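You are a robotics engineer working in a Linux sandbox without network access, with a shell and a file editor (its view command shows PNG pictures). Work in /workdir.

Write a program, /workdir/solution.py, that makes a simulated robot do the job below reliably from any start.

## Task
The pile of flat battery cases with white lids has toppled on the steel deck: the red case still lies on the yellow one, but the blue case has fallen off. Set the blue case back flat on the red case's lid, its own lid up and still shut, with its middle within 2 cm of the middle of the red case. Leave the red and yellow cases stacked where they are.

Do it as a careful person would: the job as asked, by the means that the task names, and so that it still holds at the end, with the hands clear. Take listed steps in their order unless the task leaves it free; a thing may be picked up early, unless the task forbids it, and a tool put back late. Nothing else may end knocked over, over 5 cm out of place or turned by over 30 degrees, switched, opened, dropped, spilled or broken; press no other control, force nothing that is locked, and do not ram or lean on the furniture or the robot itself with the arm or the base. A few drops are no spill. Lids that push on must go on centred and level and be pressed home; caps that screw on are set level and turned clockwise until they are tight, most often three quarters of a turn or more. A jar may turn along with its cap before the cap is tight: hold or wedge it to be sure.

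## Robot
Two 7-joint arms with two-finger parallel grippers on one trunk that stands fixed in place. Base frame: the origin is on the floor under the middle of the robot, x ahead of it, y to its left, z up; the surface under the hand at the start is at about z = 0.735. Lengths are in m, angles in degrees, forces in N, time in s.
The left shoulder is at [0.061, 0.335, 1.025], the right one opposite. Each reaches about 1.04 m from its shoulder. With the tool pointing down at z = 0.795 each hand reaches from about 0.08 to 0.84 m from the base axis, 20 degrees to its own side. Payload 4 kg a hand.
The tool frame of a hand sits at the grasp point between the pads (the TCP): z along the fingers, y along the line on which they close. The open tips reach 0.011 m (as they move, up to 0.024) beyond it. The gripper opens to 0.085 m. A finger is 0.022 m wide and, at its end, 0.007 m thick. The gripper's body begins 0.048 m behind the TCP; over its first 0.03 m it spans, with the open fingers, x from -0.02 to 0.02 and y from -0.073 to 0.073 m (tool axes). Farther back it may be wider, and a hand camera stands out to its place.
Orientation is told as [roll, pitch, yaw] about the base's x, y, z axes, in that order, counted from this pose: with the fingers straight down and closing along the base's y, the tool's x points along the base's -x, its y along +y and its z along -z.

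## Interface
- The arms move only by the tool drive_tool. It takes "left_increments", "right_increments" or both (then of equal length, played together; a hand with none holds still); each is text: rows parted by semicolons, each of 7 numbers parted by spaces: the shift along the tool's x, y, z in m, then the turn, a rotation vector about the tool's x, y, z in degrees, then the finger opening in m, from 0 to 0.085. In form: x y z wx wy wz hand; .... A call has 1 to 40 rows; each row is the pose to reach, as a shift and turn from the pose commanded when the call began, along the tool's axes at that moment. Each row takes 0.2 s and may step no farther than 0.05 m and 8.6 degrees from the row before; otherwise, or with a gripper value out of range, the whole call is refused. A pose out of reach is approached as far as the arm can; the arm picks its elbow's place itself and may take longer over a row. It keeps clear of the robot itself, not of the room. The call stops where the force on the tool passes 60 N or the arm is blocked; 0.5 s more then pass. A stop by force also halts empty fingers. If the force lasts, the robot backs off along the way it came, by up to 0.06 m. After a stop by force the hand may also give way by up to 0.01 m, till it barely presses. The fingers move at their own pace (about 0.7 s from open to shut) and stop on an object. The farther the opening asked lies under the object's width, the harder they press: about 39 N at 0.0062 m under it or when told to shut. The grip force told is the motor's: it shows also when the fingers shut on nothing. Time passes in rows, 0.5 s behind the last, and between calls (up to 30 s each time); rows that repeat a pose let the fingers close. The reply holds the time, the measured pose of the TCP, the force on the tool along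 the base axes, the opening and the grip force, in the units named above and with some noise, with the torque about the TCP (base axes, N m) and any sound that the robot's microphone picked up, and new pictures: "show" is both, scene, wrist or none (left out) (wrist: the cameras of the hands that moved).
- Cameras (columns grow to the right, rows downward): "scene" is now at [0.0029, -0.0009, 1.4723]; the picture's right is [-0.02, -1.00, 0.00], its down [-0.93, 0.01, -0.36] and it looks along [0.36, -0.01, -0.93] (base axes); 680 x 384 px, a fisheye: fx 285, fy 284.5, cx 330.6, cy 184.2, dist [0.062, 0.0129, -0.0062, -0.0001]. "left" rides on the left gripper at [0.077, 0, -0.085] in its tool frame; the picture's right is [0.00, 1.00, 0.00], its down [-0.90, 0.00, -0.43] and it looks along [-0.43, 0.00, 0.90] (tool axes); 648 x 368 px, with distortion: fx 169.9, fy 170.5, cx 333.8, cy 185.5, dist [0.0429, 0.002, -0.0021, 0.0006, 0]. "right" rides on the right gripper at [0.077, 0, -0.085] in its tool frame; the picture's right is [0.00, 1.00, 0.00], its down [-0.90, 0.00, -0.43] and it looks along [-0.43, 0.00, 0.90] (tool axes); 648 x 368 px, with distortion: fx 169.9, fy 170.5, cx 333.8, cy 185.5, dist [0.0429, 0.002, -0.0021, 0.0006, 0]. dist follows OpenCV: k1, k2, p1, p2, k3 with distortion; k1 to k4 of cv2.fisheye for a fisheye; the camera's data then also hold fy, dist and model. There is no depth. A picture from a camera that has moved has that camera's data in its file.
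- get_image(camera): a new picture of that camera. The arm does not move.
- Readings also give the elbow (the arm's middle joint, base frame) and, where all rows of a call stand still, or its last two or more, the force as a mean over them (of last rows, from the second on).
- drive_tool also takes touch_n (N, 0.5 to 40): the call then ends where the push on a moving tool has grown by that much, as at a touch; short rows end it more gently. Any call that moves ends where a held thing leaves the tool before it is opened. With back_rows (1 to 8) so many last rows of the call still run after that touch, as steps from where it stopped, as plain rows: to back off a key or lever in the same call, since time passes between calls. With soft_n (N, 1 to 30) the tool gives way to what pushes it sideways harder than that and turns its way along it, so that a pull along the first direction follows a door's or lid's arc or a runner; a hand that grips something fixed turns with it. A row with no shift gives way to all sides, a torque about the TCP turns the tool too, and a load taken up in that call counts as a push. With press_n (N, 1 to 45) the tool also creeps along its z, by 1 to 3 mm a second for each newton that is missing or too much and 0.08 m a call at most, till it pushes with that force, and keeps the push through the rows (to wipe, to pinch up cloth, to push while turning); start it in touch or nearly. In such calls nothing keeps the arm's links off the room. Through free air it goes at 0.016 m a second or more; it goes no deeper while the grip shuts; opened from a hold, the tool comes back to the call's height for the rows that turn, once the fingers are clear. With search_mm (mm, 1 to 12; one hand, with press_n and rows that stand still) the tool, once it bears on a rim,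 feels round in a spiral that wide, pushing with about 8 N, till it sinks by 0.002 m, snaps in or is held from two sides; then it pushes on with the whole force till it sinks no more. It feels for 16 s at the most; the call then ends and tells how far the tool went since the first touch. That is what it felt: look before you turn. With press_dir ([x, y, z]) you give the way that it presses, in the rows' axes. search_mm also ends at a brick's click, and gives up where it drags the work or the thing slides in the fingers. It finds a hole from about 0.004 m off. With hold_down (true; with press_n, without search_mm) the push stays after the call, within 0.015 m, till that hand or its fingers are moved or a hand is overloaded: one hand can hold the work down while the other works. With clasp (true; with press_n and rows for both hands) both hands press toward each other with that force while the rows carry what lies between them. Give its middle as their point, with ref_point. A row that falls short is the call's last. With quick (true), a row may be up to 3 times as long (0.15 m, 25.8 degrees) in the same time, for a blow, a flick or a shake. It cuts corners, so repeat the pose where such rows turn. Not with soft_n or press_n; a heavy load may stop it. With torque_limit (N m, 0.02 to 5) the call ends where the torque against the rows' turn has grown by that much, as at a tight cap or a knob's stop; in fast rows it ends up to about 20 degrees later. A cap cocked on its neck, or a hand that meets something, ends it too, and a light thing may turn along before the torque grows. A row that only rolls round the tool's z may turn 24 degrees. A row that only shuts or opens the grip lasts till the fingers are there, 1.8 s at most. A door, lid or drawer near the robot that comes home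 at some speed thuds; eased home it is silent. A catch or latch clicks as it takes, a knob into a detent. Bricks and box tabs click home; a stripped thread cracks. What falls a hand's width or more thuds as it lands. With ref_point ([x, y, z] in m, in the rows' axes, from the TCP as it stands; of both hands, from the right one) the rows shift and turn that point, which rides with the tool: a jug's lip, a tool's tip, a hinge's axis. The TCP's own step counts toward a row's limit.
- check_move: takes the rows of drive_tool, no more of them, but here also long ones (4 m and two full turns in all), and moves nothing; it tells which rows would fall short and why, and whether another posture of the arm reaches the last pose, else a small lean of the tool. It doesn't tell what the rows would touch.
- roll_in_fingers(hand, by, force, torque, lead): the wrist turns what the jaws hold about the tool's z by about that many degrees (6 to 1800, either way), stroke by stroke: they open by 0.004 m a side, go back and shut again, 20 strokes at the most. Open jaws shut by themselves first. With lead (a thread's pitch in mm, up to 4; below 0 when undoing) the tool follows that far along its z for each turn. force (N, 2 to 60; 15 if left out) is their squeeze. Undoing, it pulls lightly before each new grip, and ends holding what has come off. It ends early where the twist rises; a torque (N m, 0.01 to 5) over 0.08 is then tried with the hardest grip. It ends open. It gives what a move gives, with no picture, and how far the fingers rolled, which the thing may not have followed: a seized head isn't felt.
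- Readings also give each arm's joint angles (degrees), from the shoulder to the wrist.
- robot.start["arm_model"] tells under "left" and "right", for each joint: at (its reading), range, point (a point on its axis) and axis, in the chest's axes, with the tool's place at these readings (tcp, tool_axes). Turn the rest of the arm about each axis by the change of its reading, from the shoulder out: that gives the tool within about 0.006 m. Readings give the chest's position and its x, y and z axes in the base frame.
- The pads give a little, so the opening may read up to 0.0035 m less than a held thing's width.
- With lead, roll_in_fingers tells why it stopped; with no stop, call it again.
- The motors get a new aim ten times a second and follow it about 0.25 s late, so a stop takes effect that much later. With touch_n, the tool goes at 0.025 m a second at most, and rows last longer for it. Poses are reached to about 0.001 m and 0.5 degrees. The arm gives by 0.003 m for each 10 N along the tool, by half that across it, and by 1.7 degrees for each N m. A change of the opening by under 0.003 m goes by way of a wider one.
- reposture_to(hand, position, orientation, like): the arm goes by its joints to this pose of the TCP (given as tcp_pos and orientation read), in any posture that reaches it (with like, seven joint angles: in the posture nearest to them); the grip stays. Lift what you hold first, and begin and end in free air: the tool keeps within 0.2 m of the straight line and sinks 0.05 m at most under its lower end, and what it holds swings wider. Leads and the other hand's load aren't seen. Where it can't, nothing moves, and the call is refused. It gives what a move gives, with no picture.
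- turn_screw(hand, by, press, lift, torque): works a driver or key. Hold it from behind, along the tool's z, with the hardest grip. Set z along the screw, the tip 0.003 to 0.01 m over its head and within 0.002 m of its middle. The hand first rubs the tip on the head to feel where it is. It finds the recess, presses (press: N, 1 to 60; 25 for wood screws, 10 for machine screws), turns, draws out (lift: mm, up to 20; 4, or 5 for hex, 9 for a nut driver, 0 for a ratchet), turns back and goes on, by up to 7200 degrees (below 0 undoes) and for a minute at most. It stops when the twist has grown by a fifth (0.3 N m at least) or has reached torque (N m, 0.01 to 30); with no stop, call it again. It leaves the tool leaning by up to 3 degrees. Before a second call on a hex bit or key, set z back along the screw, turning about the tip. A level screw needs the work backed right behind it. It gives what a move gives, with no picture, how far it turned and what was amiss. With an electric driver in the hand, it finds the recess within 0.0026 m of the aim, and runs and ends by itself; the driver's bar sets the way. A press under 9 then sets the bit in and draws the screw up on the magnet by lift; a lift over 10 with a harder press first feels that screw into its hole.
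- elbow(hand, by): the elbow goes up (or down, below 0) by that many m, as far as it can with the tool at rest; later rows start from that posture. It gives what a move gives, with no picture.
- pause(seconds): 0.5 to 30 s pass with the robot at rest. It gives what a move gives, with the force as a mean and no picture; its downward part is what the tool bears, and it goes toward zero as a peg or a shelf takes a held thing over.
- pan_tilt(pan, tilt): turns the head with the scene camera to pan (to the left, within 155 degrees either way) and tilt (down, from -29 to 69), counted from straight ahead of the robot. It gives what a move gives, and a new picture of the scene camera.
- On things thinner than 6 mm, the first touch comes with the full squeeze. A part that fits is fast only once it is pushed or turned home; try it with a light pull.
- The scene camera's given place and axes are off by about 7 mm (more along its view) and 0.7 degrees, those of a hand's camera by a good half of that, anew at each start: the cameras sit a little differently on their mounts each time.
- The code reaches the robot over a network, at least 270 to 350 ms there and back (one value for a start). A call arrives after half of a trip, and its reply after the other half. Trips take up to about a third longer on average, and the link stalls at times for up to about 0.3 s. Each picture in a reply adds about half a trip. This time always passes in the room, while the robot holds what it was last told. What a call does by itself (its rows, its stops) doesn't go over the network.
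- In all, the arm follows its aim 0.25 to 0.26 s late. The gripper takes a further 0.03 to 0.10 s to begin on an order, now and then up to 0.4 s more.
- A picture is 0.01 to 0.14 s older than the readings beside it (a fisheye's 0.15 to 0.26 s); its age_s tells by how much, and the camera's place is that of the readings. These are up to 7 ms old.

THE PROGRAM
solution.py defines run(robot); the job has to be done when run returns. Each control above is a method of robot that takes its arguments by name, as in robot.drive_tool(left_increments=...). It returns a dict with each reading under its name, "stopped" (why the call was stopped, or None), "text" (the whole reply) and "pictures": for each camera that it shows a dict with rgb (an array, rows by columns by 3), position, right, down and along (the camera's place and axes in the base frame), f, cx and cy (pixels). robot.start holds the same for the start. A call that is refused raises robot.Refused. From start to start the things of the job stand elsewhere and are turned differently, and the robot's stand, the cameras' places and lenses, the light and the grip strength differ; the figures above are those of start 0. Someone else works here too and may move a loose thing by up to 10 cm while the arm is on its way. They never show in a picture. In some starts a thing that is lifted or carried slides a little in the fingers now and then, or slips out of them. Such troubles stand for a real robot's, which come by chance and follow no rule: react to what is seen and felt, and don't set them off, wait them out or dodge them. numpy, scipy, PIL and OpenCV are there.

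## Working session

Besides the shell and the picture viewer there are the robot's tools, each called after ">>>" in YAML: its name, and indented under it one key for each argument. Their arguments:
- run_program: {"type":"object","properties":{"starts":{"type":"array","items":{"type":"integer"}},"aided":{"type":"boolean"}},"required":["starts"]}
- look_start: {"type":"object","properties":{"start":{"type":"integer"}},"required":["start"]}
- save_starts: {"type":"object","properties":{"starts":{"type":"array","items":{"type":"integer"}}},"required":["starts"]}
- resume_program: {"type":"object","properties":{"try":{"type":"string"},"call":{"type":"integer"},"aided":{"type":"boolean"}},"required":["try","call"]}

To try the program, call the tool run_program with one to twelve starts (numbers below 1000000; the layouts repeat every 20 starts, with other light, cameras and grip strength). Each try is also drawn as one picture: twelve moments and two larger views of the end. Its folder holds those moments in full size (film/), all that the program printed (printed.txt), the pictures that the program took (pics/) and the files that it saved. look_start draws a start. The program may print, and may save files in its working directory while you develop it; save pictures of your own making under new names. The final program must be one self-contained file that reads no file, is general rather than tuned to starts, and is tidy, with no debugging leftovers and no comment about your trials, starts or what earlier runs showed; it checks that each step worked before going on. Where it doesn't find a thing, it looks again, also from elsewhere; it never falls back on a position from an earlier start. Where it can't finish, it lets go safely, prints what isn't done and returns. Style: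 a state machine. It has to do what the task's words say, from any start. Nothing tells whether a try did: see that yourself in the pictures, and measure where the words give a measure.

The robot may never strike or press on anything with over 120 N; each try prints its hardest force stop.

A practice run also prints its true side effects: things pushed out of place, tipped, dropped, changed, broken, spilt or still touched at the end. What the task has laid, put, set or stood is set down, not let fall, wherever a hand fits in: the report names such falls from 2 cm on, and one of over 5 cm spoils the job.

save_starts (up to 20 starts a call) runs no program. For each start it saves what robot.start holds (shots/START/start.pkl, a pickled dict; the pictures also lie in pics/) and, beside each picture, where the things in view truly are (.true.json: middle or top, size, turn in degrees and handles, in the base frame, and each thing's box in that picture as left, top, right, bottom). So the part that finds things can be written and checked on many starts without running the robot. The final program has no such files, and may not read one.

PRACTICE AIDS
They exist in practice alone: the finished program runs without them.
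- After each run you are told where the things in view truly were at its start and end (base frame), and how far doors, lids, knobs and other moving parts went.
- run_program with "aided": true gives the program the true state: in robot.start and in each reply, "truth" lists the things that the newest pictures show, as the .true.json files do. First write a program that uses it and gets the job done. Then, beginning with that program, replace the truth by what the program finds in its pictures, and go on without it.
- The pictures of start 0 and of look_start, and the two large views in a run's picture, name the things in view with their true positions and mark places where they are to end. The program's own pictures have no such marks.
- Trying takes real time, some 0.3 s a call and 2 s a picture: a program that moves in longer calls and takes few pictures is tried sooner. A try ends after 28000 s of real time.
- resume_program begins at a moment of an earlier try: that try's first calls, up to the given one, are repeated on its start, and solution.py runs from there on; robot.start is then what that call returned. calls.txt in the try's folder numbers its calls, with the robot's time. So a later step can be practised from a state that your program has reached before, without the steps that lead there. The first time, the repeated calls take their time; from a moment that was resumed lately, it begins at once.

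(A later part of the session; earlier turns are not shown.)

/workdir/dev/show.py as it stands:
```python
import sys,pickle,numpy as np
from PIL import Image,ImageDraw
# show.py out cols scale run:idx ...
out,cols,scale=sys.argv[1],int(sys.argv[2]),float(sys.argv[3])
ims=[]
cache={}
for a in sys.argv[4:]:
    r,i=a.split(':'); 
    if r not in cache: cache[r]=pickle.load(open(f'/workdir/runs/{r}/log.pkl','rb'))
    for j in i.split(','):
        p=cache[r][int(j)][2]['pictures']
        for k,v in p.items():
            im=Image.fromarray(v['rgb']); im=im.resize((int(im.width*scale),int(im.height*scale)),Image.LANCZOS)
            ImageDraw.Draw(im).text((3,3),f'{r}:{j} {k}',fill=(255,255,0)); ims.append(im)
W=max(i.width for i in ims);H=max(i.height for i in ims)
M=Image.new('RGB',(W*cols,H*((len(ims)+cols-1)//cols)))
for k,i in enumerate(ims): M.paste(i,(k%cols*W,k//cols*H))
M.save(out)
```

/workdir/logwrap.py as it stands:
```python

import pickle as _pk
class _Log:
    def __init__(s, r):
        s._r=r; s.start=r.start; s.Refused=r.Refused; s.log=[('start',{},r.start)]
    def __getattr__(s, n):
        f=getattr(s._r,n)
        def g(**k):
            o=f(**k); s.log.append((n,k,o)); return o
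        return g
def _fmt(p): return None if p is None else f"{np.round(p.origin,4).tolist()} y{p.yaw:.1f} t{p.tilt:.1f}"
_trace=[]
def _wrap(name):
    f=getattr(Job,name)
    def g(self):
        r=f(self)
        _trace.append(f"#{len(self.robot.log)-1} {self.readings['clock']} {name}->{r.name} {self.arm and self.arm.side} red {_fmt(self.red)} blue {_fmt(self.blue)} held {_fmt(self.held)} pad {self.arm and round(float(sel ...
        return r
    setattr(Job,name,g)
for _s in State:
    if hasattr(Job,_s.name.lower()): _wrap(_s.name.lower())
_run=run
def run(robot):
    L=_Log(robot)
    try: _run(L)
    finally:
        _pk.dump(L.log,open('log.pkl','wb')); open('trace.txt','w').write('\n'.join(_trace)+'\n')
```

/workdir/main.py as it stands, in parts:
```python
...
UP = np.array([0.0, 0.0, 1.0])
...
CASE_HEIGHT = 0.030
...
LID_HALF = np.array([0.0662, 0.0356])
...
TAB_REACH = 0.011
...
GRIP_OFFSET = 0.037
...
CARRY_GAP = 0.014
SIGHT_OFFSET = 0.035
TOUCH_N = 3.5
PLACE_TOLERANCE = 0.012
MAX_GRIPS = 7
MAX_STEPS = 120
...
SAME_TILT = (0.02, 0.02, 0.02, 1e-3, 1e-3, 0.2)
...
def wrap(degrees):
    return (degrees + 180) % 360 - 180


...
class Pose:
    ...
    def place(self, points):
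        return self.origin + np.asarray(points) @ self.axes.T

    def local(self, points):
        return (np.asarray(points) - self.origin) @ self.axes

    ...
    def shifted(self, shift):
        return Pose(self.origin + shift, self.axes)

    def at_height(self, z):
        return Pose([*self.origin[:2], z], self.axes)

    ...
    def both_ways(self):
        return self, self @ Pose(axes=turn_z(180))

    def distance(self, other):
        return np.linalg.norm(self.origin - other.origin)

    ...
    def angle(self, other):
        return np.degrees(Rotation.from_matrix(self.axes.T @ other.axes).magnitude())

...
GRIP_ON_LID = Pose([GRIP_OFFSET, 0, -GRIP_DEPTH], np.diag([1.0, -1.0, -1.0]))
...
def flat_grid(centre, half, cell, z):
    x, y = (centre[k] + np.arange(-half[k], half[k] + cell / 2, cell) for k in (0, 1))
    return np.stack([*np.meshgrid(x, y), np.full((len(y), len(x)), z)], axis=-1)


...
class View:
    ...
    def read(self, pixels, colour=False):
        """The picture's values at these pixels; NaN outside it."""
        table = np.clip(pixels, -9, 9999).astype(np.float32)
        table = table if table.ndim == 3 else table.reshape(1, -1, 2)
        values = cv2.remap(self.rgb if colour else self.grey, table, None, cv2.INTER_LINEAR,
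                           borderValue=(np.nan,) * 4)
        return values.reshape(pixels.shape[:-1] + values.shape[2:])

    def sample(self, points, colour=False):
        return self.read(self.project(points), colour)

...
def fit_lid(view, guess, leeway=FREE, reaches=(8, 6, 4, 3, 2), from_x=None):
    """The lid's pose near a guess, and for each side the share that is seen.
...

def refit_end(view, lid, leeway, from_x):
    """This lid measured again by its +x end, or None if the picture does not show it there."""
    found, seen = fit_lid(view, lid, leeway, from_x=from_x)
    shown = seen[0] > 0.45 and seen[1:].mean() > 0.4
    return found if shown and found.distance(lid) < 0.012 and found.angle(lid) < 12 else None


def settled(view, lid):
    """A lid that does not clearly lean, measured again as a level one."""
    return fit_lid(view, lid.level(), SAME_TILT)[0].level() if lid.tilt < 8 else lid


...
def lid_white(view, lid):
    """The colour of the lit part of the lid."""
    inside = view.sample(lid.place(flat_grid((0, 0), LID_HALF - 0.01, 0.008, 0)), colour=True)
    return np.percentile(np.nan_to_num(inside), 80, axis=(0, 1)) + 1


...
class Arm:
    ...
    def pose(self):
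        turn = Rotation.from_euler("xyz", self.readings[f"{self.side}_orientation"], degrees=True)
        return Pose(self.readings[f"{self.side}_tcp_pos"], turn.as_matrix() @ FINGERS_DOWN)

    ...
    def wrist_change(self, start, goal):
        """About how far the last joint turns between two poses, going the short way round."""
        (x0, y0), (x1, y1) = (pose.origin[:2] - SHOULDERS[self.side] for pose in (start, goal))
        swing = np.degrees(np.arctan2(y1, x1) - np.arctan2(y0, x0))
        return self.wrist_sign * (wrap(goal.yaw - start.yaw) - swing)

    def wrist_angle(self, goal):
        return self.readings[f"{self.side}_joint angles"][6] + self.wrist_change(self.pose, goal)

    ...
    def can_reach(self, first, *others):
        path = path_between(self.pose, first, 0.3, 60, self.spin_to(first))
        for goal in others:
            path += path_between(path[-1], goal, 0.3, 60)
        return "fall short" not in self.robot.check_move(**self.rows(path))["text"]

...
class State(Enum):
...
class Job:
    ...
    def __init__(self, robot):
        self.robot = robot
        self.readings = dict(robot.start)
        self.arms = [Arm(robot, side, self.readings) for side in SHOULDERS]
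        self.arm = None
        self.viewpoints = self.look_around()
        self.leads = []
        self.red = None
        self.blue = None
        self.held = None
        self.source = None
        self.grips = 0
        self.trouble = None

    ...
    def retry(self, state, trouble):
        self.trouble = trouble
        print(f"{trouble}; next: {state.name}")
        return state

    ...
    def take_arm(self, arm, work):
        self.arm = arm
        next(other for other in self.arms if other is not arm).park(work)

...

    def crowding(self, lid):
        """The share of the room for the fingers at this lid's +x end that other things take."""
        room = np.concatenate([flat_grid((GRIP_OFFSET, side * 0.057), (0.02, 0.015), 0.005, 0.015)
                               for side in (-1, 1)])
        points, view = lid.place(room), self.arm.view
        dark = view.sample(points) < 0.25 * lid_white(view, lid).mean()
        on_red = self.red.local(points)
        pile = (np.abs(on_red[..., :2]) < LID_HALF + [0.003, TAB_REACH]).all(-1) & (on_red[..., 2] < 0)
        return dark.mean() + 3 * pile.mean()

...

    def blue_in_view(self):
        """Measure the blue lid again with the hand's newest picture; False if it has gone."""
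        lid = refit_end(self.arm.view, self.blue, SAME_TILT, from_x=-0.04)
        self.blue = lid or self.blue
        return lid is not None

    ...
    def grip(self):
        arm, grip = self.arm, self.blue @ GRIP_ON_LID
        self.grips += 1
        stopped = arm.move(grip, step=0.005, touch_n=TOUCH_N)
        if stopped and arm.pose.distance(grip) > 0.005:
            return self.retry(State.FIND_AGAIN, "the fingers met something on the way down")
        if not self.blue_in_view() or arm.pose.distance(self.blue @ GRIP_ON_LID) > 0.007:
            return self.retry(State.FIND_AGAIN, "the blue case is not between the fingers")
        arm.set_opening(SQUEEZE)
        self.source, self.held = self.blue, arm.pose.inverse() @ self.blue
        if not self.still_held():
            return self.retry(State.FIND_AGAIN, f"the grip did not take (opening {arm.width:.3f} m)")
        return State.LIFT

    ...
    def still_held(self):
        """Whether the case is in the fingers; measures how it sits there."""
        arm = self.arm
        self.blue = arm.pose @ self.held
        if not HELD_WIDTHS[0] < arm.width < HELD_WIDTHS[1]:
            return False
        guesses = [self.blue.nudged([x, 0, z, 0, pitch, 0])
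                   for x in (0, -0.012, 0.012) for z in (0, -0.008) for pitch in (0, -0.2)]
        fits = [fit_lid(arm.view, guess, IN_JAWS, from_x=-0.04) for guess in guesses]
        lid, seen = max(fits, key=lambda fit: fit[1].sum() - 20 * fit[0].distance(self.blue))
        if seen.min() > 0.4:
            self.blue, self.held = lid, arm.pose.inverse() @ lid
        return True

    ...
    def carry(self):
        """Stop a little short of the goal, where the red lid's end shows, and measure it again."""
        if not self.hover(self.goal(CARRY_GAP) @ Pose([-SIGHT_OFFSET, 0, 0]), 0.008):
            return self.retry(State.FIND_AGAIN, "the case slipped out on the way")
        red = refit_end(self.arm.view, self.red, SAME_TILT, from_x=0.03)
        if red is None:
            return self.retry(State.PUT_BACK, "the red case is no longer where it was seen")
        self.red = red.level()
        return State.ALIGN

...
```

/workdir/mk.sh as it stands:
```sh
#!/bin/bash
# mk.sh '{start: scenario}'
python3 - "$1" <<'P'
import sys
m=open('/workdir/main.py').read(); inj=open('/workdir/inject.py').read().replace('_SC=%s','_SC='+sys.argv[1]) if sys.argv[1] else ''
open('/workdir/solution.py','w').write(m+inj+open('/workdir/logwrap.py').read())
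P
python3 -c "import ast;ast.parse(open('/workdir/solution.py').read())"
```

```bash
cd /workdir && sed -n 7,32p runs/006_start3/trace.txt | cut -c1-190; sed -n 7,14p runs/006_start7/trace.txt | cut -c1-190
```

```text
#12 36.1 lift->CARRY right red [0.543, 0.0413, 0.7961] y89.4 t0.0 blue [0.5457, -0.1838, 0.8401] y129.0 t0.5 held [-0.0347, 0.0007, -0.01] y0.0 t0.7 pad 0.94 stop=None
#14 41.4 carry->FIND_AGAIN right red [0.543, 0.0413, 0.7961] y89.4 t0.0 blue [0.5459, -0.0684, 0.841] y108.5 t0.4 held [-0.0347, 0.0007, -0.01] y0.0 t0.7 pad 0.94 stop=None
#15 43.2 find_again->INSPECT right red [0.543, 0.0413, 0.7961] y89.4 t0.0 blue None held None pad 0.94 stop=None
#17 46.8 inspect->PLAN right red [0.543, 0.0413, 0.7961] y89.4 t0.0 blue [0.551, -0.0991, 0.7663] y86.8 t0.0 held None pad 0.94 stop=None
#18 46.8 plan->APPROACH right red [0.543, 0.0413, 0.7961] y89.4 t0.0 blue [0.551, -0.0991, 0.7663] y86.8 t0.0 held None pad 0.94 stop=None
#20 52.5 approach->FIND_AGAIN right red [0.543, 0.0413, 0.7961] y89.4 t0.0 blue [0.5513, -0.1028, 0.7657] y86.8 t0.0 held None pad 0.94 stop=None
#20 52.5 find_again->INSPECT right red [0.543, 0.0413, 0.7961] y89.4 t0.0 blue None held None pad 0.94 stop=None
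#22 56.5 inspect->PLAN right red [0.543, 0.0413, 0.7961] y89.4 t0.0 blue [0.552, -0.0992, 0.7662] y86.7 t0.0 held None pad 0.94 stop=None
#23 56.5 plan->APPROACH right red [0.543, 0.0413, 0.7961] y89.4 t0.0 blue [0.552, -0.0992, 0.7662] y86.7 t0.0 held None pad 0.94 stop=None
#25 62.0 approach->FIND_AGAIN right red [0.543, 0.0413, 0.7961] y89.4 t0.0 blue [0.5512, -0.1028, 0.7664] y86.9 t0.0 held None pad 0.94 stop=None
#25 62.0 find_again->INSPECT right red [0.543, 0.0413, 0.7961] y89.4 t0.0 blue None held None pad 0.94 stop=None
#27 66.0 inspect->PLAN right red [0.543, 0.0413, 0.7961] y89.4 t0.0 blue [0.5524, -0.0995, 0.766] y86.7 t0.0 held None pad 0.94 stop=None
#28 66.0 plan->APPROACH right red [0.543, 0.0413, 0.7961] y89.4 t0.0 blue [0.5524, -0.0995, 0.766] y86.7 t0.0 held None pad 0.94 stop=None
#30 71.3 approach->FIND_AGAIN right red [0.543, 0.0413, 0.7961] y89.4 t0.0 blue [0.5512, -0.1032, 0.7659] y86.9 t0.0 held None pad 0.94 stop=None
#30 71.3 find_again->INSPECT right red [0.543, 0.0413, 0.7961] y89.4 t0.0 blue None held None pad 0.94 stop=None
#32 75.5 inspect->PLAN right red [0.543, 0.0413, 0.7961] y89.4 t0.0 blue [0.5523, -0.0993, 0.7658] y86.7 t0.0 held None pad 0.94 stop=None
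#33 75.5 plan->APPROACH right red [0.543, 0.0413, 0.7961] y89.4 t0.0 blue [0.5523, -0.0993, 0.7658] y86.7 t0.0 held None pad 0.94 stop=None
#35 80.8 approach->GRIP right red [0.543, 0.0413, 0.7961] y89.4 t0.0 blue [0.5508, -0.1086, 0.7649] y86.7 t0.0 held None pad 0.94 stop=None
#36 83.0 grip->FIND_AGAIN right red [0.543, 0.0413, 0.7961] y89.4 t0.0 blue [0.5508, -0.1086, 0.7649] y86.7 t0.0 held None pad 0.94 stop=stopped in row 6 (right hand): the force on the tool 
#36 83.0 find_again->INSPECT right red [0.543, 0.0413, 0.7961] y89.4 t0.0 blue None held None pad 0.94 stop=stopped in row 6 (right hand): the force on the tool changed by as much as was ask
#38 87.2 inspect->PLAN right red [0.543, 0.0413, 0.7961] y89.4 t0.0 blue [0.552, -0.0994, 0.7659] y86.7 t0.0 held None pad 0.94 stop=None
#39 87.2 plan->APPROACH right red [0.543, 0.0413, 0.7961] y89.4 t0.0 blue [0.552, -0.0994, 0.7659] y86.7 t0.0 held None pad 0.94 stop=None
#41 92.5 approach->FIND_AGAIN right red [0.543, 0.0413, 0.7961] y89.4 t0.0 blue [0.551, -0.1031, 0.7664] y86.9 t0.0 held None pad 0.94 stop=None
#41 92.5 find_again->INSPECT right red [0.543, 0.0413, 0.7961] y89.4 t0.0 blue None held None pad 0.94 stop=None
#43 96.7 inspect->PLAN right red [0.543, 0.0413, 0.7961] y89.4 t0.0 blue [0.5519, -0.0995, 0.7657] y86.7 t0.0 held None pad 0.94 stop=None
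#44 96.7 plan->APPROACH right red [0.543, 0.0413, 0.7961] y89.4 t0.0 blue [0.5519, -0.0995, 0.7657] y86.7 t0.0 held None pad 0.94 stop=None
#13 37.6 lift->CARRY right red [0.551, 0.0921, 0.7966] y90.1 t0.0 blue [0.5546, -0.1321, 0.8409] y130.0 t1.0 held [-0.0344, 0.0004, -0.0102] y-0.2 t0.6 pad 0.97 stop=None
#15 42.9 carry->FIND_AGAIN right red [0.551, 0.0921, 0.7966] y90.1 t0.0 blue [0.5522, 0.0069, 0.8412] y105.2 t0.3 held [-0.0344, 0.0004, -0.0102] y-0.2 t0.6 pad 0.97 stop=None
#16 44.9 find_again->INSPECT right red [0.551, 0.0921, 0.7966] y90.1 t0.0 blue None held None pad 0.97 stop=None
#18 48.7 inspect->INSPECT right red [0.551, 0.0921, 0.7966] y90.1 t0.0 blue None held None pad 0.97 stop=None
#19 51.2 inspect->PLAN right red [0.551, 0.0921, 0.7966] y90.1 t0.0 blue [0.56, -0.04, 0.7922] y89.5 t29.2 held None pad 0.97 stop=None
#20 51.2 plan->APPROACH right red [0.551, 0.0921, 0.7966] y90.1 t0.0 blue [0.56, -0.04, 0.7922] y89.5 t29.2 held None pad 0.97 stop=None
#22 56.6 approach->GRIP right red [0.551, 0.0921, 0.7966] y90.1 t0.0 blue [0.5608, -0.0396, 0.7928] y89.8 t29.2 held None pad 0.97 stop=None
#24 61.7 grip->LIFT right red [0.551, 0.0921, 0.7966] y90.1 t0.0 blue [0.5611, -0.0392, 0.792] y90.3 t31.0 held [-0.0367, 0.0009, -0.0088] y-0.8 t1.6 pad 0.97 stop=None
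```

```bash
cd /workdir && python3 dev/show.py /tmp/a.png 3 1 006_start3:17,19,20,35,36 006_start7:18,19,22,23
```

```text
(no output)
```

View /tmp/a.png

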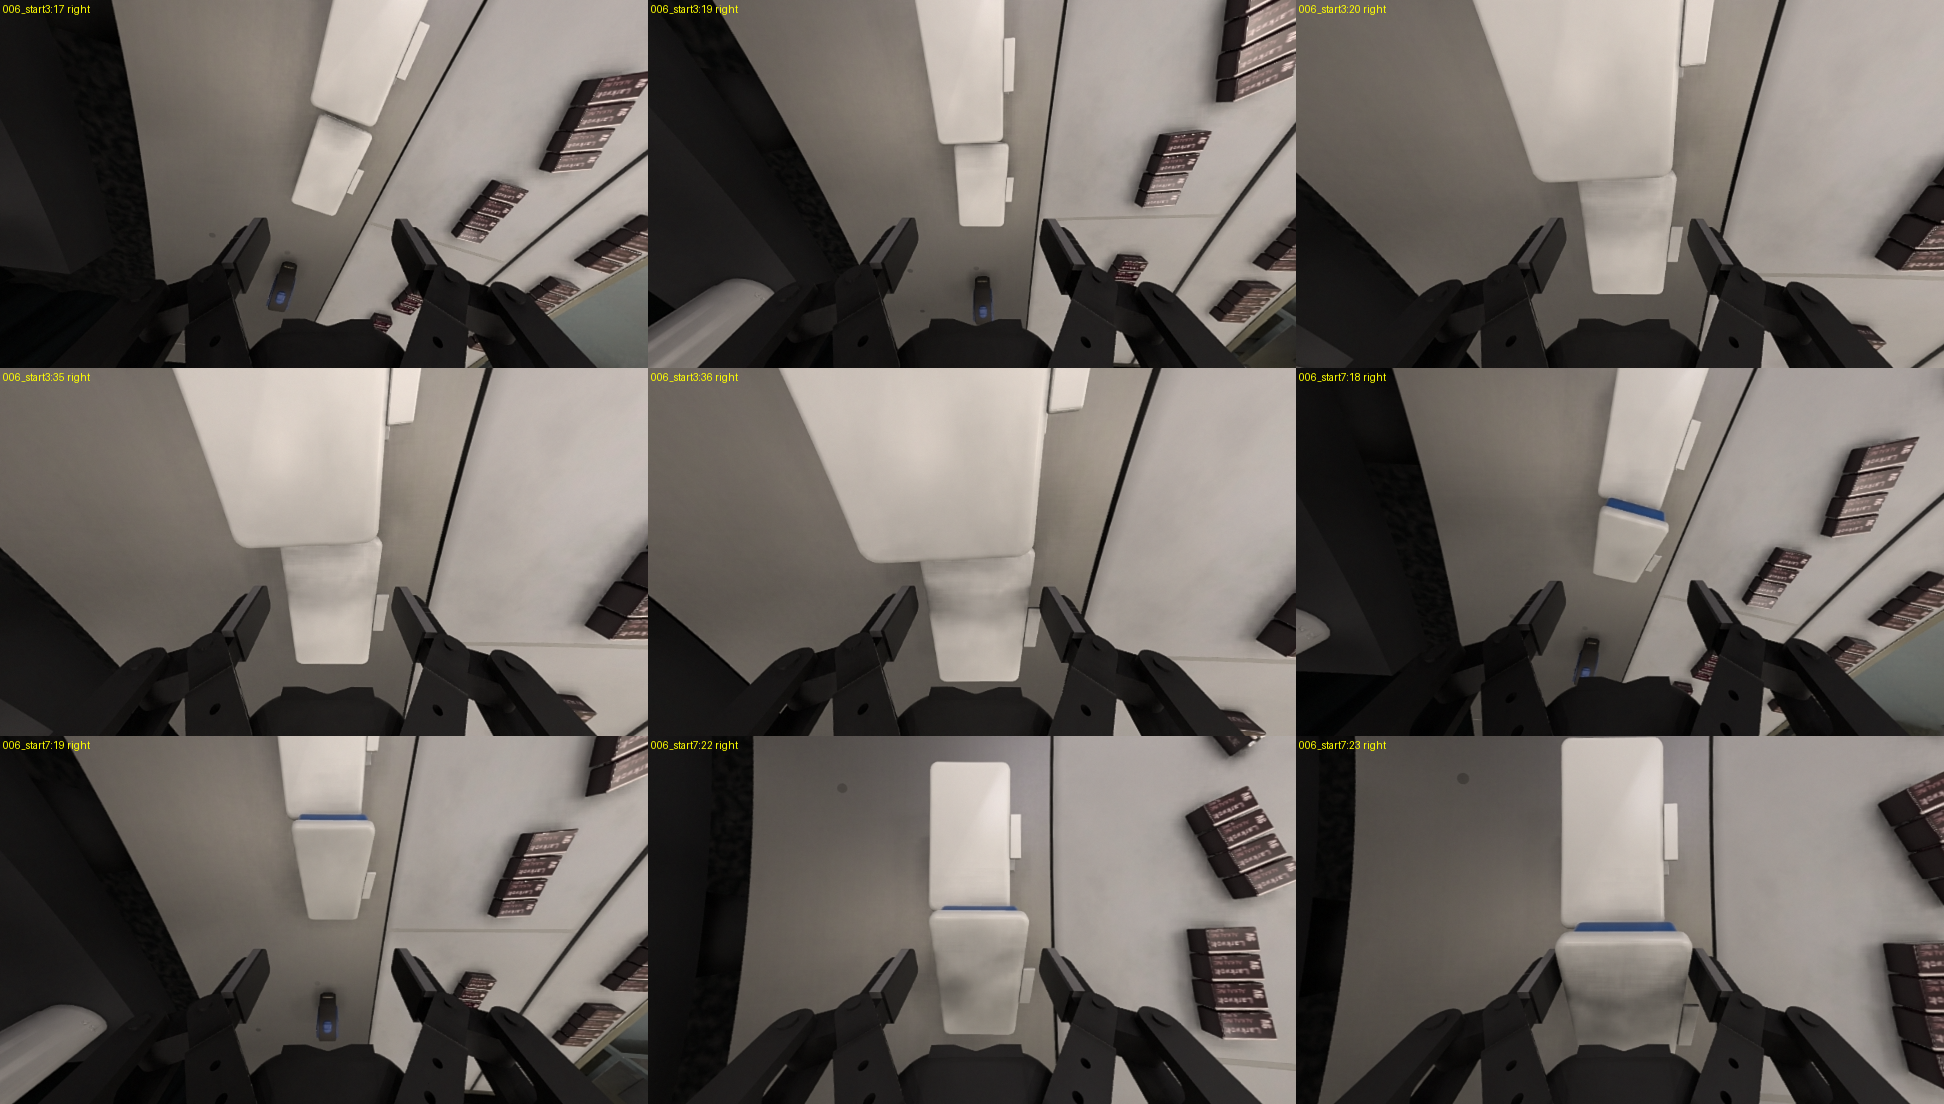

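```bash
cd /workdir && python3 - <<'E'
s=open('main.py').read()
def rep(a,b,n=1):
    global s
    assert s.count(a)==n,(a,s.count(a))
    s=s.replace(a,b)
def between(a,b,new):
    global s
    i=s.index(a); j=s.index(b,i); s=s[:i]+new+s[j:]
between('def refit_end(','def settled(','''def lid_again(view, lid, from_x=None):
    """A lid at rest measured again, or None if the picture does not show it there."""
    found, seen = fit_lid(view, lid, SAME_TILT, from_x=from_x)
    shown = seen[0] > 0.45 and seen[1:].mean() > 0.4
    return found if shown and found.distance(lid) < 0.012 and found.angle(lid) < 12 else None


''')
rep('refit_end(self.arm.view, self.red, SAME_TILT, from_x=0.03)','lid_again(self.arm.view, self.red, from_x=0.03)')
rep('''    def blue_in_view(self):''','''    def blue_in_view(self, from_x=None):''')
rep('refit_end(self.arm.view, self.blue, SAME_TILT, from_x=-0.04)','lid_again(self.arm.view, self.blue, from_x)')
rep('if not self.blue_in_view() or arm.pose.distance(','if not self.blue_in_view(SEEN_IN_JAWS) or arm.pose.distance(')
rep('IN_JAWS, from_x=-0.04)','IN_JAWS, from_x=SEEN_IN_JAWS)')
rep('SIGHT_OFFSET = 0.035\n','SIGHT_OFFSET = 0.035\nSEEN_IN_JAWS = -0.04\n')
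rep('MAX_GRIPS = 7','MAX_ATTEMPTS = 9')
rep('        self.grips = 0\n','        self.attempts = []\n')
rep('        self.grips += 1\n','')
between('    def crowding(self','    def blue_in_view(','''    def taken(self, lid, centre, half):
        """The share of a patch just over this lid's level that the pile or a dark thing takes."""
        points, view = lid.place(flat_grid(centre, half, 0.005, 0.015)), self.arm.view
        dark = view.sample(points) < 0.25 * lid_white(view, lid).mean()
        on_red = self.red.local(points)
        pile = (np.abs(on_red[..., :2]) < LID_HALF + [0.003, TAB_REACH]).all(-1) & (on_red[..., 2] < 0)
        return dark.mean() + 3 * pile.mean()

    def drawback(self, lid):
        """What speaks against this lid's +x end: no room, no view, or it has been tried."""
        fingers = sum(self.taken(lid, (GRIP_OFFSET, y), (0.02, 0.015)) for y in (-0.057, 0.057))
        camera = self.taken(lid, (LID_HALF[0] + 0.02, 0), (0.015, 0.03))
        tried = sum(grip.distance(lid @ GRIP_ON_LID) < 0.02 for grip in self.attempts)
        return 1000 * fingers + 400 * camera + 300 * tried

    def plan(self):
        """Choose the hand, the end to grip and the way round to lay the case."""
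        if len(self.attempts) >= MAX_ATTEMPTS:
            return self.retry(State.FAILED, "no attempt brought the case home")
        drawbacks = [self.drawback(lid) for lid in self.blue.both_ways()]
        for arm in sorted(self.arms, key=lambda arm: arm is not self.arm):
            self.take_arm(arm, [self.red, self.blue])
            choices = []
            for blue, drawback in zip(self.blue.both_ways(), drawbacks):
                for red in self.red.both_ways():
                    grip, lay = blue @ GRIP_ON_LID, red.shifted(CASE_HEIGHT * UP) @ GRIP_ON_LID
                    wrist = wrap(arm.wrist_angle(grip))
                    strain = max(abs(wrist), abs(wrist + arm.wrist_change(grip, lay)))
                    cost = drawback + strain + 2 * abs(wrap(red.yaw - blue.yaw))
                    choices.append((cost, blue, red, grip, lay))
            for _, blue, red, grip, lay in sorted(choices, key=lambda choice: choice[0]):
                over = lay.shifted(2 * CARRY_GAP * UP)
                if arm.can_reach(grip.at_height(over.z), grip, grip.at_height(over.z), over, lay):
                    self.blue, self.red = blue, red
                    self.attempts.append(grip)
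                    return State.APPROACH
        return self.retry(State.FAILED, "neither hand reaches both cases")

''')
open('main.py','w').write(s)
E
sed -i '$d' inject.py
./mk.sh "{3:('drop',0.11),1:('drop',0.125),2:('drop',0.07),4:('drop',0.04,(0.018,0,0)),5:('drop',0.1,(0.04,0,0)),6:('loose',0.15,(0,0,0),0.0748),8:('blue',(0.06,-0.08,0)),9:('red',(0.03,0.05,0))}"
```

```text
(no output)
```

>>> run_program:
  starts: [3,1,2,4,5,6,8,9]

```text
start 3: the program ran to its end; ended at 117 s after 43 calls; force stops 0; side effects: case was pushed out of place; picture: runs/007_start3/film.png
truly, at the start (base frame, m): battery case middle [0.547, -0.18, 0.748], turned 130.0 degrees; battery case middle [0.542, 0.04, 0.778], turned 90.0 degrees; case lid middle [0.547, 0.04, 0.79], turned 90.0 degrees; tape measure middle [0.542, -0.36, 0.768], turned 90.0 degrees; case lid middle [0.547, 0.04, 0.76], turned 90.0 degrees; case lid middle [0.551, -0.177, 0.76], turned 130.0 degrees; battery case middle [0.542, 0.04, 0.748], turned 90.0 degrees; block battery middle [0.825, -0.308, 0.744], turned 84.0 degrees; block battery middle [0.823, -0.336, 0.744], turned 85.0 degrees; block battery middle [0.829, -0.28, 0.744], turned 84.0 degrees; block battery middle [0.82, -0.364, 0.744], turned 84.0 degrees; block battery middle [0.797, -0.433, 0.744], turned 90.0 degrees; block battery middle [0.798, -0.461, 0.744], turned 90.0 degrees; block battery middle [0.827, 0.09, 0.744], turned 114.0 degrees; block battery middle [0.824, -0.136, 0.744], turned 94.0 degrees; block battery middle [0.798, -0.489, 0.744], turned 90.0 degrees
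truly, at the end (base frame, m): battery case middle [0.553, 0.114, 0.808], turned 82.0 degrees; battery case middle [0.552, 0.113, 0.778], turned 82.0 degrees; case lid middle [0.558, 0.113, 0.82], turned 82.0 degrees; case lid middle [0.557, 0.113, 0.79], turned 82.0 degrees; case lid middle [0.549, 0.058, 0.76], turned 86.0 degrees; battery case middle [0.544, 0.058, 0.748], turned 86.0 degrees; block battery middle [0.827, 0.09, 0.744], turned 114.0 degrees; block battery middle [0.845, 0.181, 0.744], turned 35.0 degrees; block battery middle [0.85, 0.254, 0.744], turned 72.0 degrees; block battery middle [0.839, 0.065, 0.744], turned 115.0 degrees; block battery middle [0.815, 0.367, 0.744], turned 125.0 degrees; block battery middle [0.858, 0.303, 0.744], turned 80.0 degrees; block battery middle [0.849, 0.038, 0.744], turned 113.0 degrees; camera light switch middle [0.376, 0.716, 1.02], turned to 25.0 degrees (shut -25.0, open 25.0); block battery middle [0.862, 0.014, 0.744], turned 114.0 degrees; block battery middle [0.832, 0.407, 0.744], turned 40.0 degrees
truly, parts that move: camera light switch turns from -25 (shut) to 25 (open) degrees: 25 at the start, 25 to 25 on the way, 25 at the end
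injected ('drop', 0.11) 0.0739
the red case is no longer where it was seen; next: PUT_BACK
Done: the blue case lies shut on the red one, 1 mm off its middle.

start 1: the program ran to its end; ended at 81 s after 32 calls; force stops 0; side effects: none; picture: runs/007_start1/film.png
truly, at the start (base frame, m): battery case middle [0.394, -0.18, 0.748], turned 130.0 degrees; battery case middle [0.389, 0.04, 0.778], turned 90.0 degrees; case lid middle [0.394, 0.04, 0.79], turned 90.0 degrees; tape measure middle [0.389, -0.36, 0.768], turned 90.0 degrees; case lid middle [0.394, 0.04, 0.76], turned 90.0 degrees; battery case middle [0.389, 0.04, 0.748], turned 90.0 degrees; case lid middle [0.398, -0.177, 0.76], turned 130.0 degrees; block battery middle [0.877, 0.09, 0.744], turned 114.0 degrees; block battery middle [0.889, 0.065, 0.744], turned 115.0 degrees; block battery middle [0.871, -0.052, 0.744], turned 93.0 degrees; block battery middle [0.899, 0.039, 0.744], turned 113.0 degrees; block battery middle [0.895, 0.181, 0.744], turned 35.0 degrees
truly, at the end (base frame, m): battery case middle [0.389, 0.043, 0.808], turned 90.0 degrees; battery case middle [0.389, 0.042, 0.778], turned 90.0 degrees; case lid middle [0.393, 0.043, 0.82], turned 90.0 degrees; case lid middle [0.394, 0.042, 0.79], turned 90.0 degrees; case lid middle [0.394, 0.041, 0.76], turned 90.0 degrees; battery case middle [0.389, 0.041, 0.748], turned 90.0 degrees; tape measure middle [0.389, -0.36, 0.768], turned 90.0 degrees; camera light switch middle [0.426, 0.716, 1.02], turned to 25.0 degrees (shut -25.0, open 25.0); block battery middle [0.865, 0.367, 0.744], turned 125.0 degrees
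truly, parts that move: camera light switch turns from -25 (shut) to 25 (open) degrees: 25 at the start, 25 to 25 on the way, 25 at the end
injected ('drop', 0.125) 0.0646
slipped (injected); next: FIND_AGAIN
Done: the blue case lies shut on the red one, 2 mm off its middle.

start 2: the program ran to its end; ended at 75 s after 32 calls; force stops 0; side effects: none; picture: runs/007_start2/film.png
truly, at the start (base frame, m): battery case middle [0.47, -0.165, 0.748], turned 130.0 degrees; battery case middle [0.465, 0.055, 0.778], turned 90.0 degrees; tape measure middle [0.465, -0.345, 0.768], turned 90.0 degrees; case lid middle [0.47, 0.055, 0.79], turned 90.0 degrees; case lid middle [0.47, 0.055, 0.76], turned 90.0 degrees; case lid middle [0.474, -0.162, 0.76], turned 130.0 degrees; battery case middle [0.465, 0.055, 0.748], turned 90.0 degrees; block battery middle [0.797, -0.383, 0.744], turned 90.0 degrees; block battery middle [0.82, -0.314, 0.744], turned 84.0 degrees; block battery middle [0.823, -0.286, 0.744], turned 85.0 degrees; block battery middle [0.798, -0.411, 0.744], turned 90.0 degrees; block battery middle [0.825, -0.258, 0.744], turned 84.0 degrees; block battery middle [0.829, -0.23, 0.744], turned 84.0 degrees; block battery middle [0.798, -0.439, 0.744], turned 90.0 degrees; block battery middle [0.797, -0.467, 0.744], turned 90.0 degrees; block battery middle [0.827, 0.14, 0.744], turned 114.0 degrees
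truly, at the end (base frame, m): battery case middle [0.466, 0.057, 0.808], turned 90.0 degrees; battery case middle [0.466, 0.057, 0.778], turned 90.0 degrees; case lid middle [0.47, 0.057, 0.82], turned 90.0 degrees; case lid middle [0.47, 0.057, 0.79], turned 90.0 degrees; case lid middle [0.47, 0.055, 0.76], turned 90.0 degrees; battery case middle [0.465, 0.055, 0.748], turned 90.0 degrees; block battery middle [0.827, 0.14, 0.744], turned 114.0 degrees; block battery middle [0.839, 0.115, 0.744], turned 115.0 degrees; block battery middle [0.815, 0.417, 0.744], turned 125.0 degrees; block battery middle [0.821, -0.002, 0.744], turned 93.0 degrees; block battery middle [0.849, 0.088, 0.744], turned 113.0 degrees; block battery middle [0.845, 0.231, 0.744], turned 35.0 degrees; block battery middle [0.85, 0.304, 0.744], turned 72.0 degrees; block battery middle [0.822, -0.03, 0.744], turned 93.0 degrees; block battery middle [0.832, 0.457, 0.744], turned 40.0 degrees; block battery middle [0.858, 0.353, 0.744], turned 80.0 degrees
injected ('drop', 0.07) 0.0643
slipped (injected); next: FIND_AGAIN
Done: the blue case lies shut on the red one, 1 mm off its middle.

start 4: the program ran to its end; ended at 60 s after 22 calls; force stops 0; side effects: none; picture: runs/007_start4/film.png
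truly, at the start (base frame, m): battery case middle [0.47, -0.229, 0.748], turned 130.0 degrees; battery case middle [0.465, -0.009, 0.778], turned 90.0 degrees; tape measure middle [0.465, -0.409, 0.768], turned 90.0 degrees; case lid middle [0.47, -0.009, 0.79], turned 90.0 degrees; case lid middle [0.474, -0.226, 0.76], turned 130.0 degrees; block battery middle [0.797, -0.383, 0.744], turned 90.0 degrees; block battery middle [0.798, -0.411, 0.744], turned 90.0 degrees; block battery middle [0.798, -0.439, 0.744], turned 90.0 degrees; block battery middle [0.797, -0.467, 0.744], turned 90.0 degrees; case lid middle [0.47, -0.009, 0.76], turned 90.0 degrees; block battery middle [0.82, -0.313, 0.744], turned 84.0 degrees; battery case middle [0.465, -0.009, 0.748], turned 90.0 degrees; block battery middle [0.823, -0.286, 0.744], turned 85.0 degrees; block battery middle [0.825, -0.258, 0.744], turned 84.0 degrees; block battery middle [0.829, -0.23, 0.744], turned 84.0 degrees; block battery middle [0.824, -0.085, 0.744], turned 94.0 degrees
truly, at the end (base frame, m): battery case middle [0.465, -0.011, 0.808], turned 90.0 degrees; battery case middle [0.465, -0.009, 0.778], turned 90.0 degrees; case lid middle [0.469, -0.011, 0.82], turned 90.0 degrees; case lid middle [0.47, -0.009, 0.79], turned 90.0 degrees; case lid middle [0.47, -0.009, 0.76], turned 90.0 degrees; battery case middle [0.465, -0.009, 0.748], turned 90.0 degrees; tape measure middle [0.465, -0.409, 0.768], turned 90.0 degrees; block battery middle [0.822, -0.058, 0.744], turned 93.0 degrees; block battery middle [0.824, -0.085, 0.744], turned 94.0 degrees; block battery middle [0.822, -0.03, 0.744], turned 93.0 degrees; block battery middle [0.821, -0.002, 0.744], turned 93.0 degrees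; block battery middle [0.829, -0.23, 0.744], turned 84.0 degrees; block battery middle [0.825, -0.258, 0.744], turned 84.0 degrees; block battery middle [0.823, -0.286, 0.744], turned 85.0 degrees
injected ('drop', 0.04, (0.018, 0, 0)) 0.0733
Done: the blue case lies shut on the red one, 1 mm off its middle.

start 5: the program ran to its end; ended at 68 s after 27 calls; force stops 0; side effects: case doesn't lie flat; picture: runs/007_start5/film.png
truly, at the start (base frame, m): battery case middle [0.52, -0.032, 0.748], turned 130.0 degrees; battery case middle [0.515, 0.188, 0.778], turned 90.0 degrees; tape measure middle [0.515, -0.212, 0.768], turned 90.0 degrees; case lid middle [0.52, 0.188, 0.79], turned 90.0 degrees; case lid middle [0.524, -0.029, 0.76], turned 130.0 degrees; case lid middle [0.52, 0.188, 0.76], turned 90.0 degrees; battery case middle [0.515, 0.188, 0.748], turned 90.0 degrees; block battery middle [0.865, 0.417, 0.744], turned 125.0 degrees; block battery middle [0.874, -0.085, 0.744], turned 94.0 degrees; block battery middle [0.9, 0.304, 0.744], turned 72.0 degrees; block battery middle [0.895, 0.231, 0.744], turned 35.0 degrees; block battery middle [0.872, -0.058, 0.744], turned 93.0 degrees; block battery middle [0.879, -0.23, 0.744], turned 84.0 degrees; block battery middle [0.872, -0.03, 0.744], turned 93.0 degrees; block battery middle [0.908, 0.354, 0.744], turned 80.0 degrees; block battery middle [0.875, -0.258, 0.744], turned 84.0 degrees
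truly, at the end (base frame, m): battery case middle [0.555, 0.064, 0.778], turned 96.0 degrees; battery case middle [0.515, 0.188, 0.778], turned 90.0 degrees; case lid middle [0.52, 0.188, 0.79], turned 90.0 degrees; case lid middle [0.56, 0.059, 0.788], turned 96.0 degrees; case lid middle [0.52, 0.188, 0.76], turned 90.0 degrees; tape measure middle [0.515, -0.212, 0.768], turned 90.0 degrees; battery case middle [0.515, 0.188, 0.748], turned 90.0 degrees; block battery middle [0.877, 0.14, 0.744], turned 114.0 degrees; block battery middle [0.879, -0.23, 0.744], turned 84.0 degrees; block battery middle [0.874, -0.085, 0.744], turned 94.0 degrees; block battery middle [0.875, -0.258, 0.744], turned 84.0 degrees; block battery middle [0.872, -0.058, 0.744], turned 93.0 degrees; block battery middle [0.889, 0.115, 0.744], turned 115.0 degrees; block battery middle [0.873, -0.285, 0.744], turned 85.0 degrees; block battery middle [0.895, 0.231, 0.744], turned 35.0 degrees; block battery middle [0.87, -0.313, 0.744], turned 84.0 degrees
injected ('drop', 0.1, (0.04, 0, 0)) 0.0646
slipped (injected); next: FIND_AGAIN
the blue case is not to be seen; next: FAILED
Not done: the blue case is not confirmed on the red one (the blue case is not to be seen).

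start 6: the program ran to its end; ended at 74 s after 33 calls; force stops 0; side effects: none; picture: runs/007_start6/film.png
truly, at the start (base frame, m): battery case middle [0.47, -0.102, 0.748], turned 130.0 degrees; battery case middle [0.465, 0.118, 0.778], turned 90.0 degrees; case lid middle [0.47, 0.118, 0.79], turned 90.0 degrees; case lid middle [0.47, 0.118, 0.76], turned 90.0 degrees; tape measure middle [0.465, -0.282, 0.768], turned 90.0 degrees; battery case middle [0.465, 0.118, 0.748], turned 90.0 degrees; case lid middle [0.474, -0.099, 0.76], turned 130.0 degrees; block battery middle [0.827, 0.09, 0.744], turned 114.0 degrees; block battery middle [0.845, 0.181, 0.744], turned 35.0 degrees; block battery middle [0.85, 0.254, 0.744], turned 72.0 degrees; block battery middle [0.839, 0.065, 0.744], turned 115.0 degrees
truly, at the end (base frame, m): battery case middle [0.466, 0.118, 0.808], turned 90.0 degrees; battery case middle [0.465, 0.119, 0.778], turned 90.0 degrees; case lid middle [0.471, 0.118, 0.82], turned 90.0 degrees; case lid middle [0.47, 0.119, 0.79], turned 90.0 degrees; case lid middle [0.47, 0.119, 0.76], turned 90.0 degrees; battery case middle [0.465, 0.119, 0.748], turned 90.0 degrees; camera light switch middle [0.376, 0.716, 1.02], turned to 25.0 degrees (shut -25.0, open 25.0); block battery middle [0.827, 0.09, 0.744], turned 114.0 degrees; block battery middle [0.845, 0.181, 0.744], turned 35.0 degrees; block battery middle [0.815, 0.367, 0.744], turned 125.0 degrees; block battery middle [0.85, 0.254, 0.744], turned 72.0 degrees; block battery middle [0.839, 0.065, 0.744], turned 115.0 degrees; block battery middle [0.832, 0.407, 0.744], turned 40.0 degrees; block battery middle [0.858, 0.304, 0.744],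 turned 80.0 degrees; block battery middle [0.815, 0.529, 0.744], turned 152.0 degrees
truly, parts that move: camera light switch turns from -25 (shut) to 25 (open) degrees: 25 at the start, 25 to 25 on the way, 25 at the end
injected ('loose', 0.15, (0, 0, 0), 0.0748) 0.0648
slipped (injected); next: FIND_AGAIN
Done: the blue case lies shut on the red one, 2 mm off its middle.

start 8: the program ran to its end; ended at 61 s after 23 calls; force stops 0; side effects: none; picture: runs/007_start8/film.png
truly, at the start (base frame, m): battery case middle [0.47, 0.102, 0.748], turned 130.0 degrees; battery case middle [0.465, 0.322, 0.778], turned 90.0 degrees; tape measure middle [0.465, -0.078, 0.768], turned 90.0 degrees; case lid middle [0.474, 0.105, 0.76], turned 130.0 degrees; case lid middle [0.47, 0.322, 0.79], turned 90.0 degrees; case lid middle [0.47, 0.322, 0.76], turned 90.0 degrees; battery case middle [0.465, 0.322, 0.748], turned 90.0 degrees; block battery middle [0.822, -0.008, 0.744], turned 93.0 degrees; block battery middle [0.822, 0.02, 0.744], turned 93.0 degrees; block battery middle [0.824, -0.035, 0.744], turned 94.0 degrees; block battery middle [0.821, 0.048, 0.744], turned 93.0 degrees; block battery middle [0.815, 0.629, 0.744], turned 152.0 degrees
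truly, at the end (base frame, m): battery case middle [0.466, 0.324, 0.808], turned 90.0 degrees; battery case middle [0.465, 0.322, 0.778], turned 90.0 degrees; case lid middle [0.47, 0.324, 0.82], turned 90.0 degrees; case lid middle [0.47, 0.322, 0.79], turned 90.0 degrees; case lid middle [0.47, 0.322, 0.76], turned 90.0 degrees; battery case middle [0.465, 0.322, 0.748], turned 90.0 degrees; tape measure middle [0.465, -0.078, 0.768], turned 90.0 degrees; block battery middle [0.815, 0.467, 0.744], turned 125.0 degrees; block battery middle [0.832, 0.507, 0.744], turned 40.0 degrees; block battery middle [0.85, 0.354, 0.744], turned 72.0 degrees; block battery middle [0.858, 0.404, 0.744], turned 80.0 degrees; block battery middle [0.845, 0.281, 0.744], turned 35.0 degrees; block battery middle [0.815, 0.629, 0.744], turned 152.0 degrees; block battery middle [0.84, 0.581, 0.744], turned 55.0 degrees; block battery middle [0.825, -0.208, 0.744], turned 84.0 degrees
injected ('blue', (0.06, -0.08, 0))
the blue case is no longer where it was seen; next: FIND_AGAIN
Done: the blue case lies shut on the red one, 2 mm off its middle.

start 9: the program ran to its end; ended at 97 s after 40 calls; force stops 0; side effects: none; picture: runs/007_start9/film.png
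truly, at the start (base frame, m): battery case middle [0.349, -0.13, 0.748], turned 130.0 degrees; battery case middle [0.344, 0.09, 0.778], turned 90.0 degrees; case lid middle [0.349, 0.09, 0.79], turned 90.0 degrees; case lid middle [0.349, 0.09, 0.76], turned 90.0 degrees; battery case middle [0.344, 0.09, 0.748], turned 90.0 degrees; tape measure middle [0.344, -0.31, 0.768], turned 90.0 degrees; case lid middle [0.353, -0.127, 0.76], turned 130.0 degrees; block battery middle [0.827, 0.14, 0.744], turned 114.0 degrees; block battery middle [0.839, 0.115, 0.744], turned 115.0 degrees; block battery middle [0.845, 0.231, 0.744], turned 35.0 degrees; block battery middle [0.849, 0.089, 0.744], turned 113.0 degrees; block battery middle [0.821, -0.002, 0.744], turned 93.0 degrees; block battery middle [0.862, 0.064, 0.744], turned 114.0 degrees; block battery middle [0.822, -0.03, 0.744], turned 93.0 degrees; block battery middle [0.85, 0.304, 0.744], turned 72.0 degrees; block battery middle [0.822, -0.058, 0.744], turned 93.0 degrees
truly, at the end (base frame, m): battery case middle [0.344, 0.09, 0.808], turned 91.0 degrees; battery case middle [0.344, 0.09, 0.778], turned 90.0 degrees; case lid middle [0.348, 0.09, 0.82], turned 91.0 degrees; case lid middle [0.349, 0.09, 0.79], turned 90.0 degrees; case lid middle [0.349, 0.09, 0.76], turned 90.0 degrees; battery case middle [0.344, 0.09, 0.748], turned 90.0 degrees; block battery middle [0.815, 0.417, 0.744], turned 125.0 degrees; camera light switch middle [0.376, 0.766, 1.02], turned to 25.0 degrees (shut -25.0, open 25.0); block battery middle [0.832, 0.457, 0.744], turned 40.0 degrees; block battery middle [0.85, 0.304, 0.744], turned 72.0 degrees; block battery middle [0.858, 0.354, 0.744], turned 80.0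 degrees
truly, parts that move: camera light switch turns from -25 (shut) to 25 (open) degrees: 25 at the start, 25 to 25 on the way, 25 at the end
injected ('red', (0.03, 0.05, 0))
the red case is no longer where it was seen; next: PUT_BACK
Done: the blue case lies shut on the red one, 1 mm off its middle.
```

```bash
cd /workdir && sed -n 7,10p runs/007_start3/trace.txt | cut -c1-190; sed -n 7,20p runs/007_start5/trace.txt | cut -c1-150;  python3 dev/show.py /tmp/a.png 3 1 007_start3:13,14,15 007_start5:16,17,18,19,20,21
```

```text
#12 36.1 lift->CARRY right red [0.5435, 0.0415, 0.7962] y89.3 t0.0 blue [0.5468, -0.1836, 0.8405] y129.0 t0.7 held [-0.0339, 0.0006, -0.0094] y0.4 t0.7 pad 0.94 stop=None
#15 43.8 carry->PUT_BACK right red [0.5435, 0.0415, 0.7962] y89.3 t0.0 blue [0.5416, 0.0064, 0.8393] y89.2 t0.7 held [-0.0339, 0.0006, -0.0094] y0.4 t0.7 pad 0.94 stop=None
#20 56.4 put_back->INSPECT right red None blue None held None pad 0.94 stop=None
#22 60.8 inspect->INSPECT right red None blue None held None pad 0.94 stop=None
#11 27.7 lift->CARRY left red [0.5139, 0.1888, 0.7956] y-89.8 t0.0 blue [0.5187, -0.036, 0.8398] y-50.0 t0.8 held [-0.0372, 0.0009, -0.0091] y-0.2 t0.
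#13 32.8 carry->FIND_AGAIN left red [0.5139, 0.1888, 0.7956] y-89.8 t0.0 blue [0.555, 0.0875, 0.8397] y-72.2 t0.1 held [-0.0372, 0.0009, -0.0091] y-0.
#14 34.6 find_again->INSPECT left red [0.5139, 0.1888, 0.7956] y-89.8 t0.0 blue None held None pad 0.97 stop=None
#16 38.2 inspect->SEARCH left red [0.5139, 0.1888, 0.7956] y-89.8 t0.0 blue None held None pad 0.97 stop=None
#17 40.4 search->SEARCH left red [0.5139, 0.1888, 0.7956] y-89.8 t0.0 blue None held None pad 0.97 stop=None
#18 45.2 search->SEARCH left red [0.5139, 0.1888, 0.7956] y-89.8 t0.0 blue None held None pad 0.97 stop=None
#19 47.6 search->SEARCH left red [0.5139, 0.1888, 0.7956] y-89.8 t0.0 blue None held None pad 0.97 stop=None
#20 49.6 search->SEARCH left red [0.5139, 0.1888, 0.7956] y-89.8 t0.0 blue None held None pad 0.97 stop=None
#21 52.0 search->SEARCH left red [0.5139, 0.1888, 0.7956] y-89.8 t0.0 blue None held None pad 0.97 stop=None
#22 54.7 search->SEARCH left red [0.5139, 0.1888, 0.7956] y-89.8 t0.0 blue None held None pad 0.97 stop=None
#23 57.6 search->SEARCH left red [0.5139, 0.1888, 0.7956] y-89.8 t0.0 blue None held None pad 0.97 stop=None
#24 60.5 search->SEARCH left red [0.5139, 0.1888, 0.7956] y-89.8 t0.0 blue None held None pad 0.97 stop=None
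#25 62.9 search->SEARCH left red [0.5139, 0.1888, 0.7956] y-89.8 t0.0 blue None held None pad 0.97 stop=None
#26 65.2 search->SEARCH left red [0.5139, 0.1888, 0.7956] y-89.8 t0.0 blue None held None pad 0.97 stop=None
```

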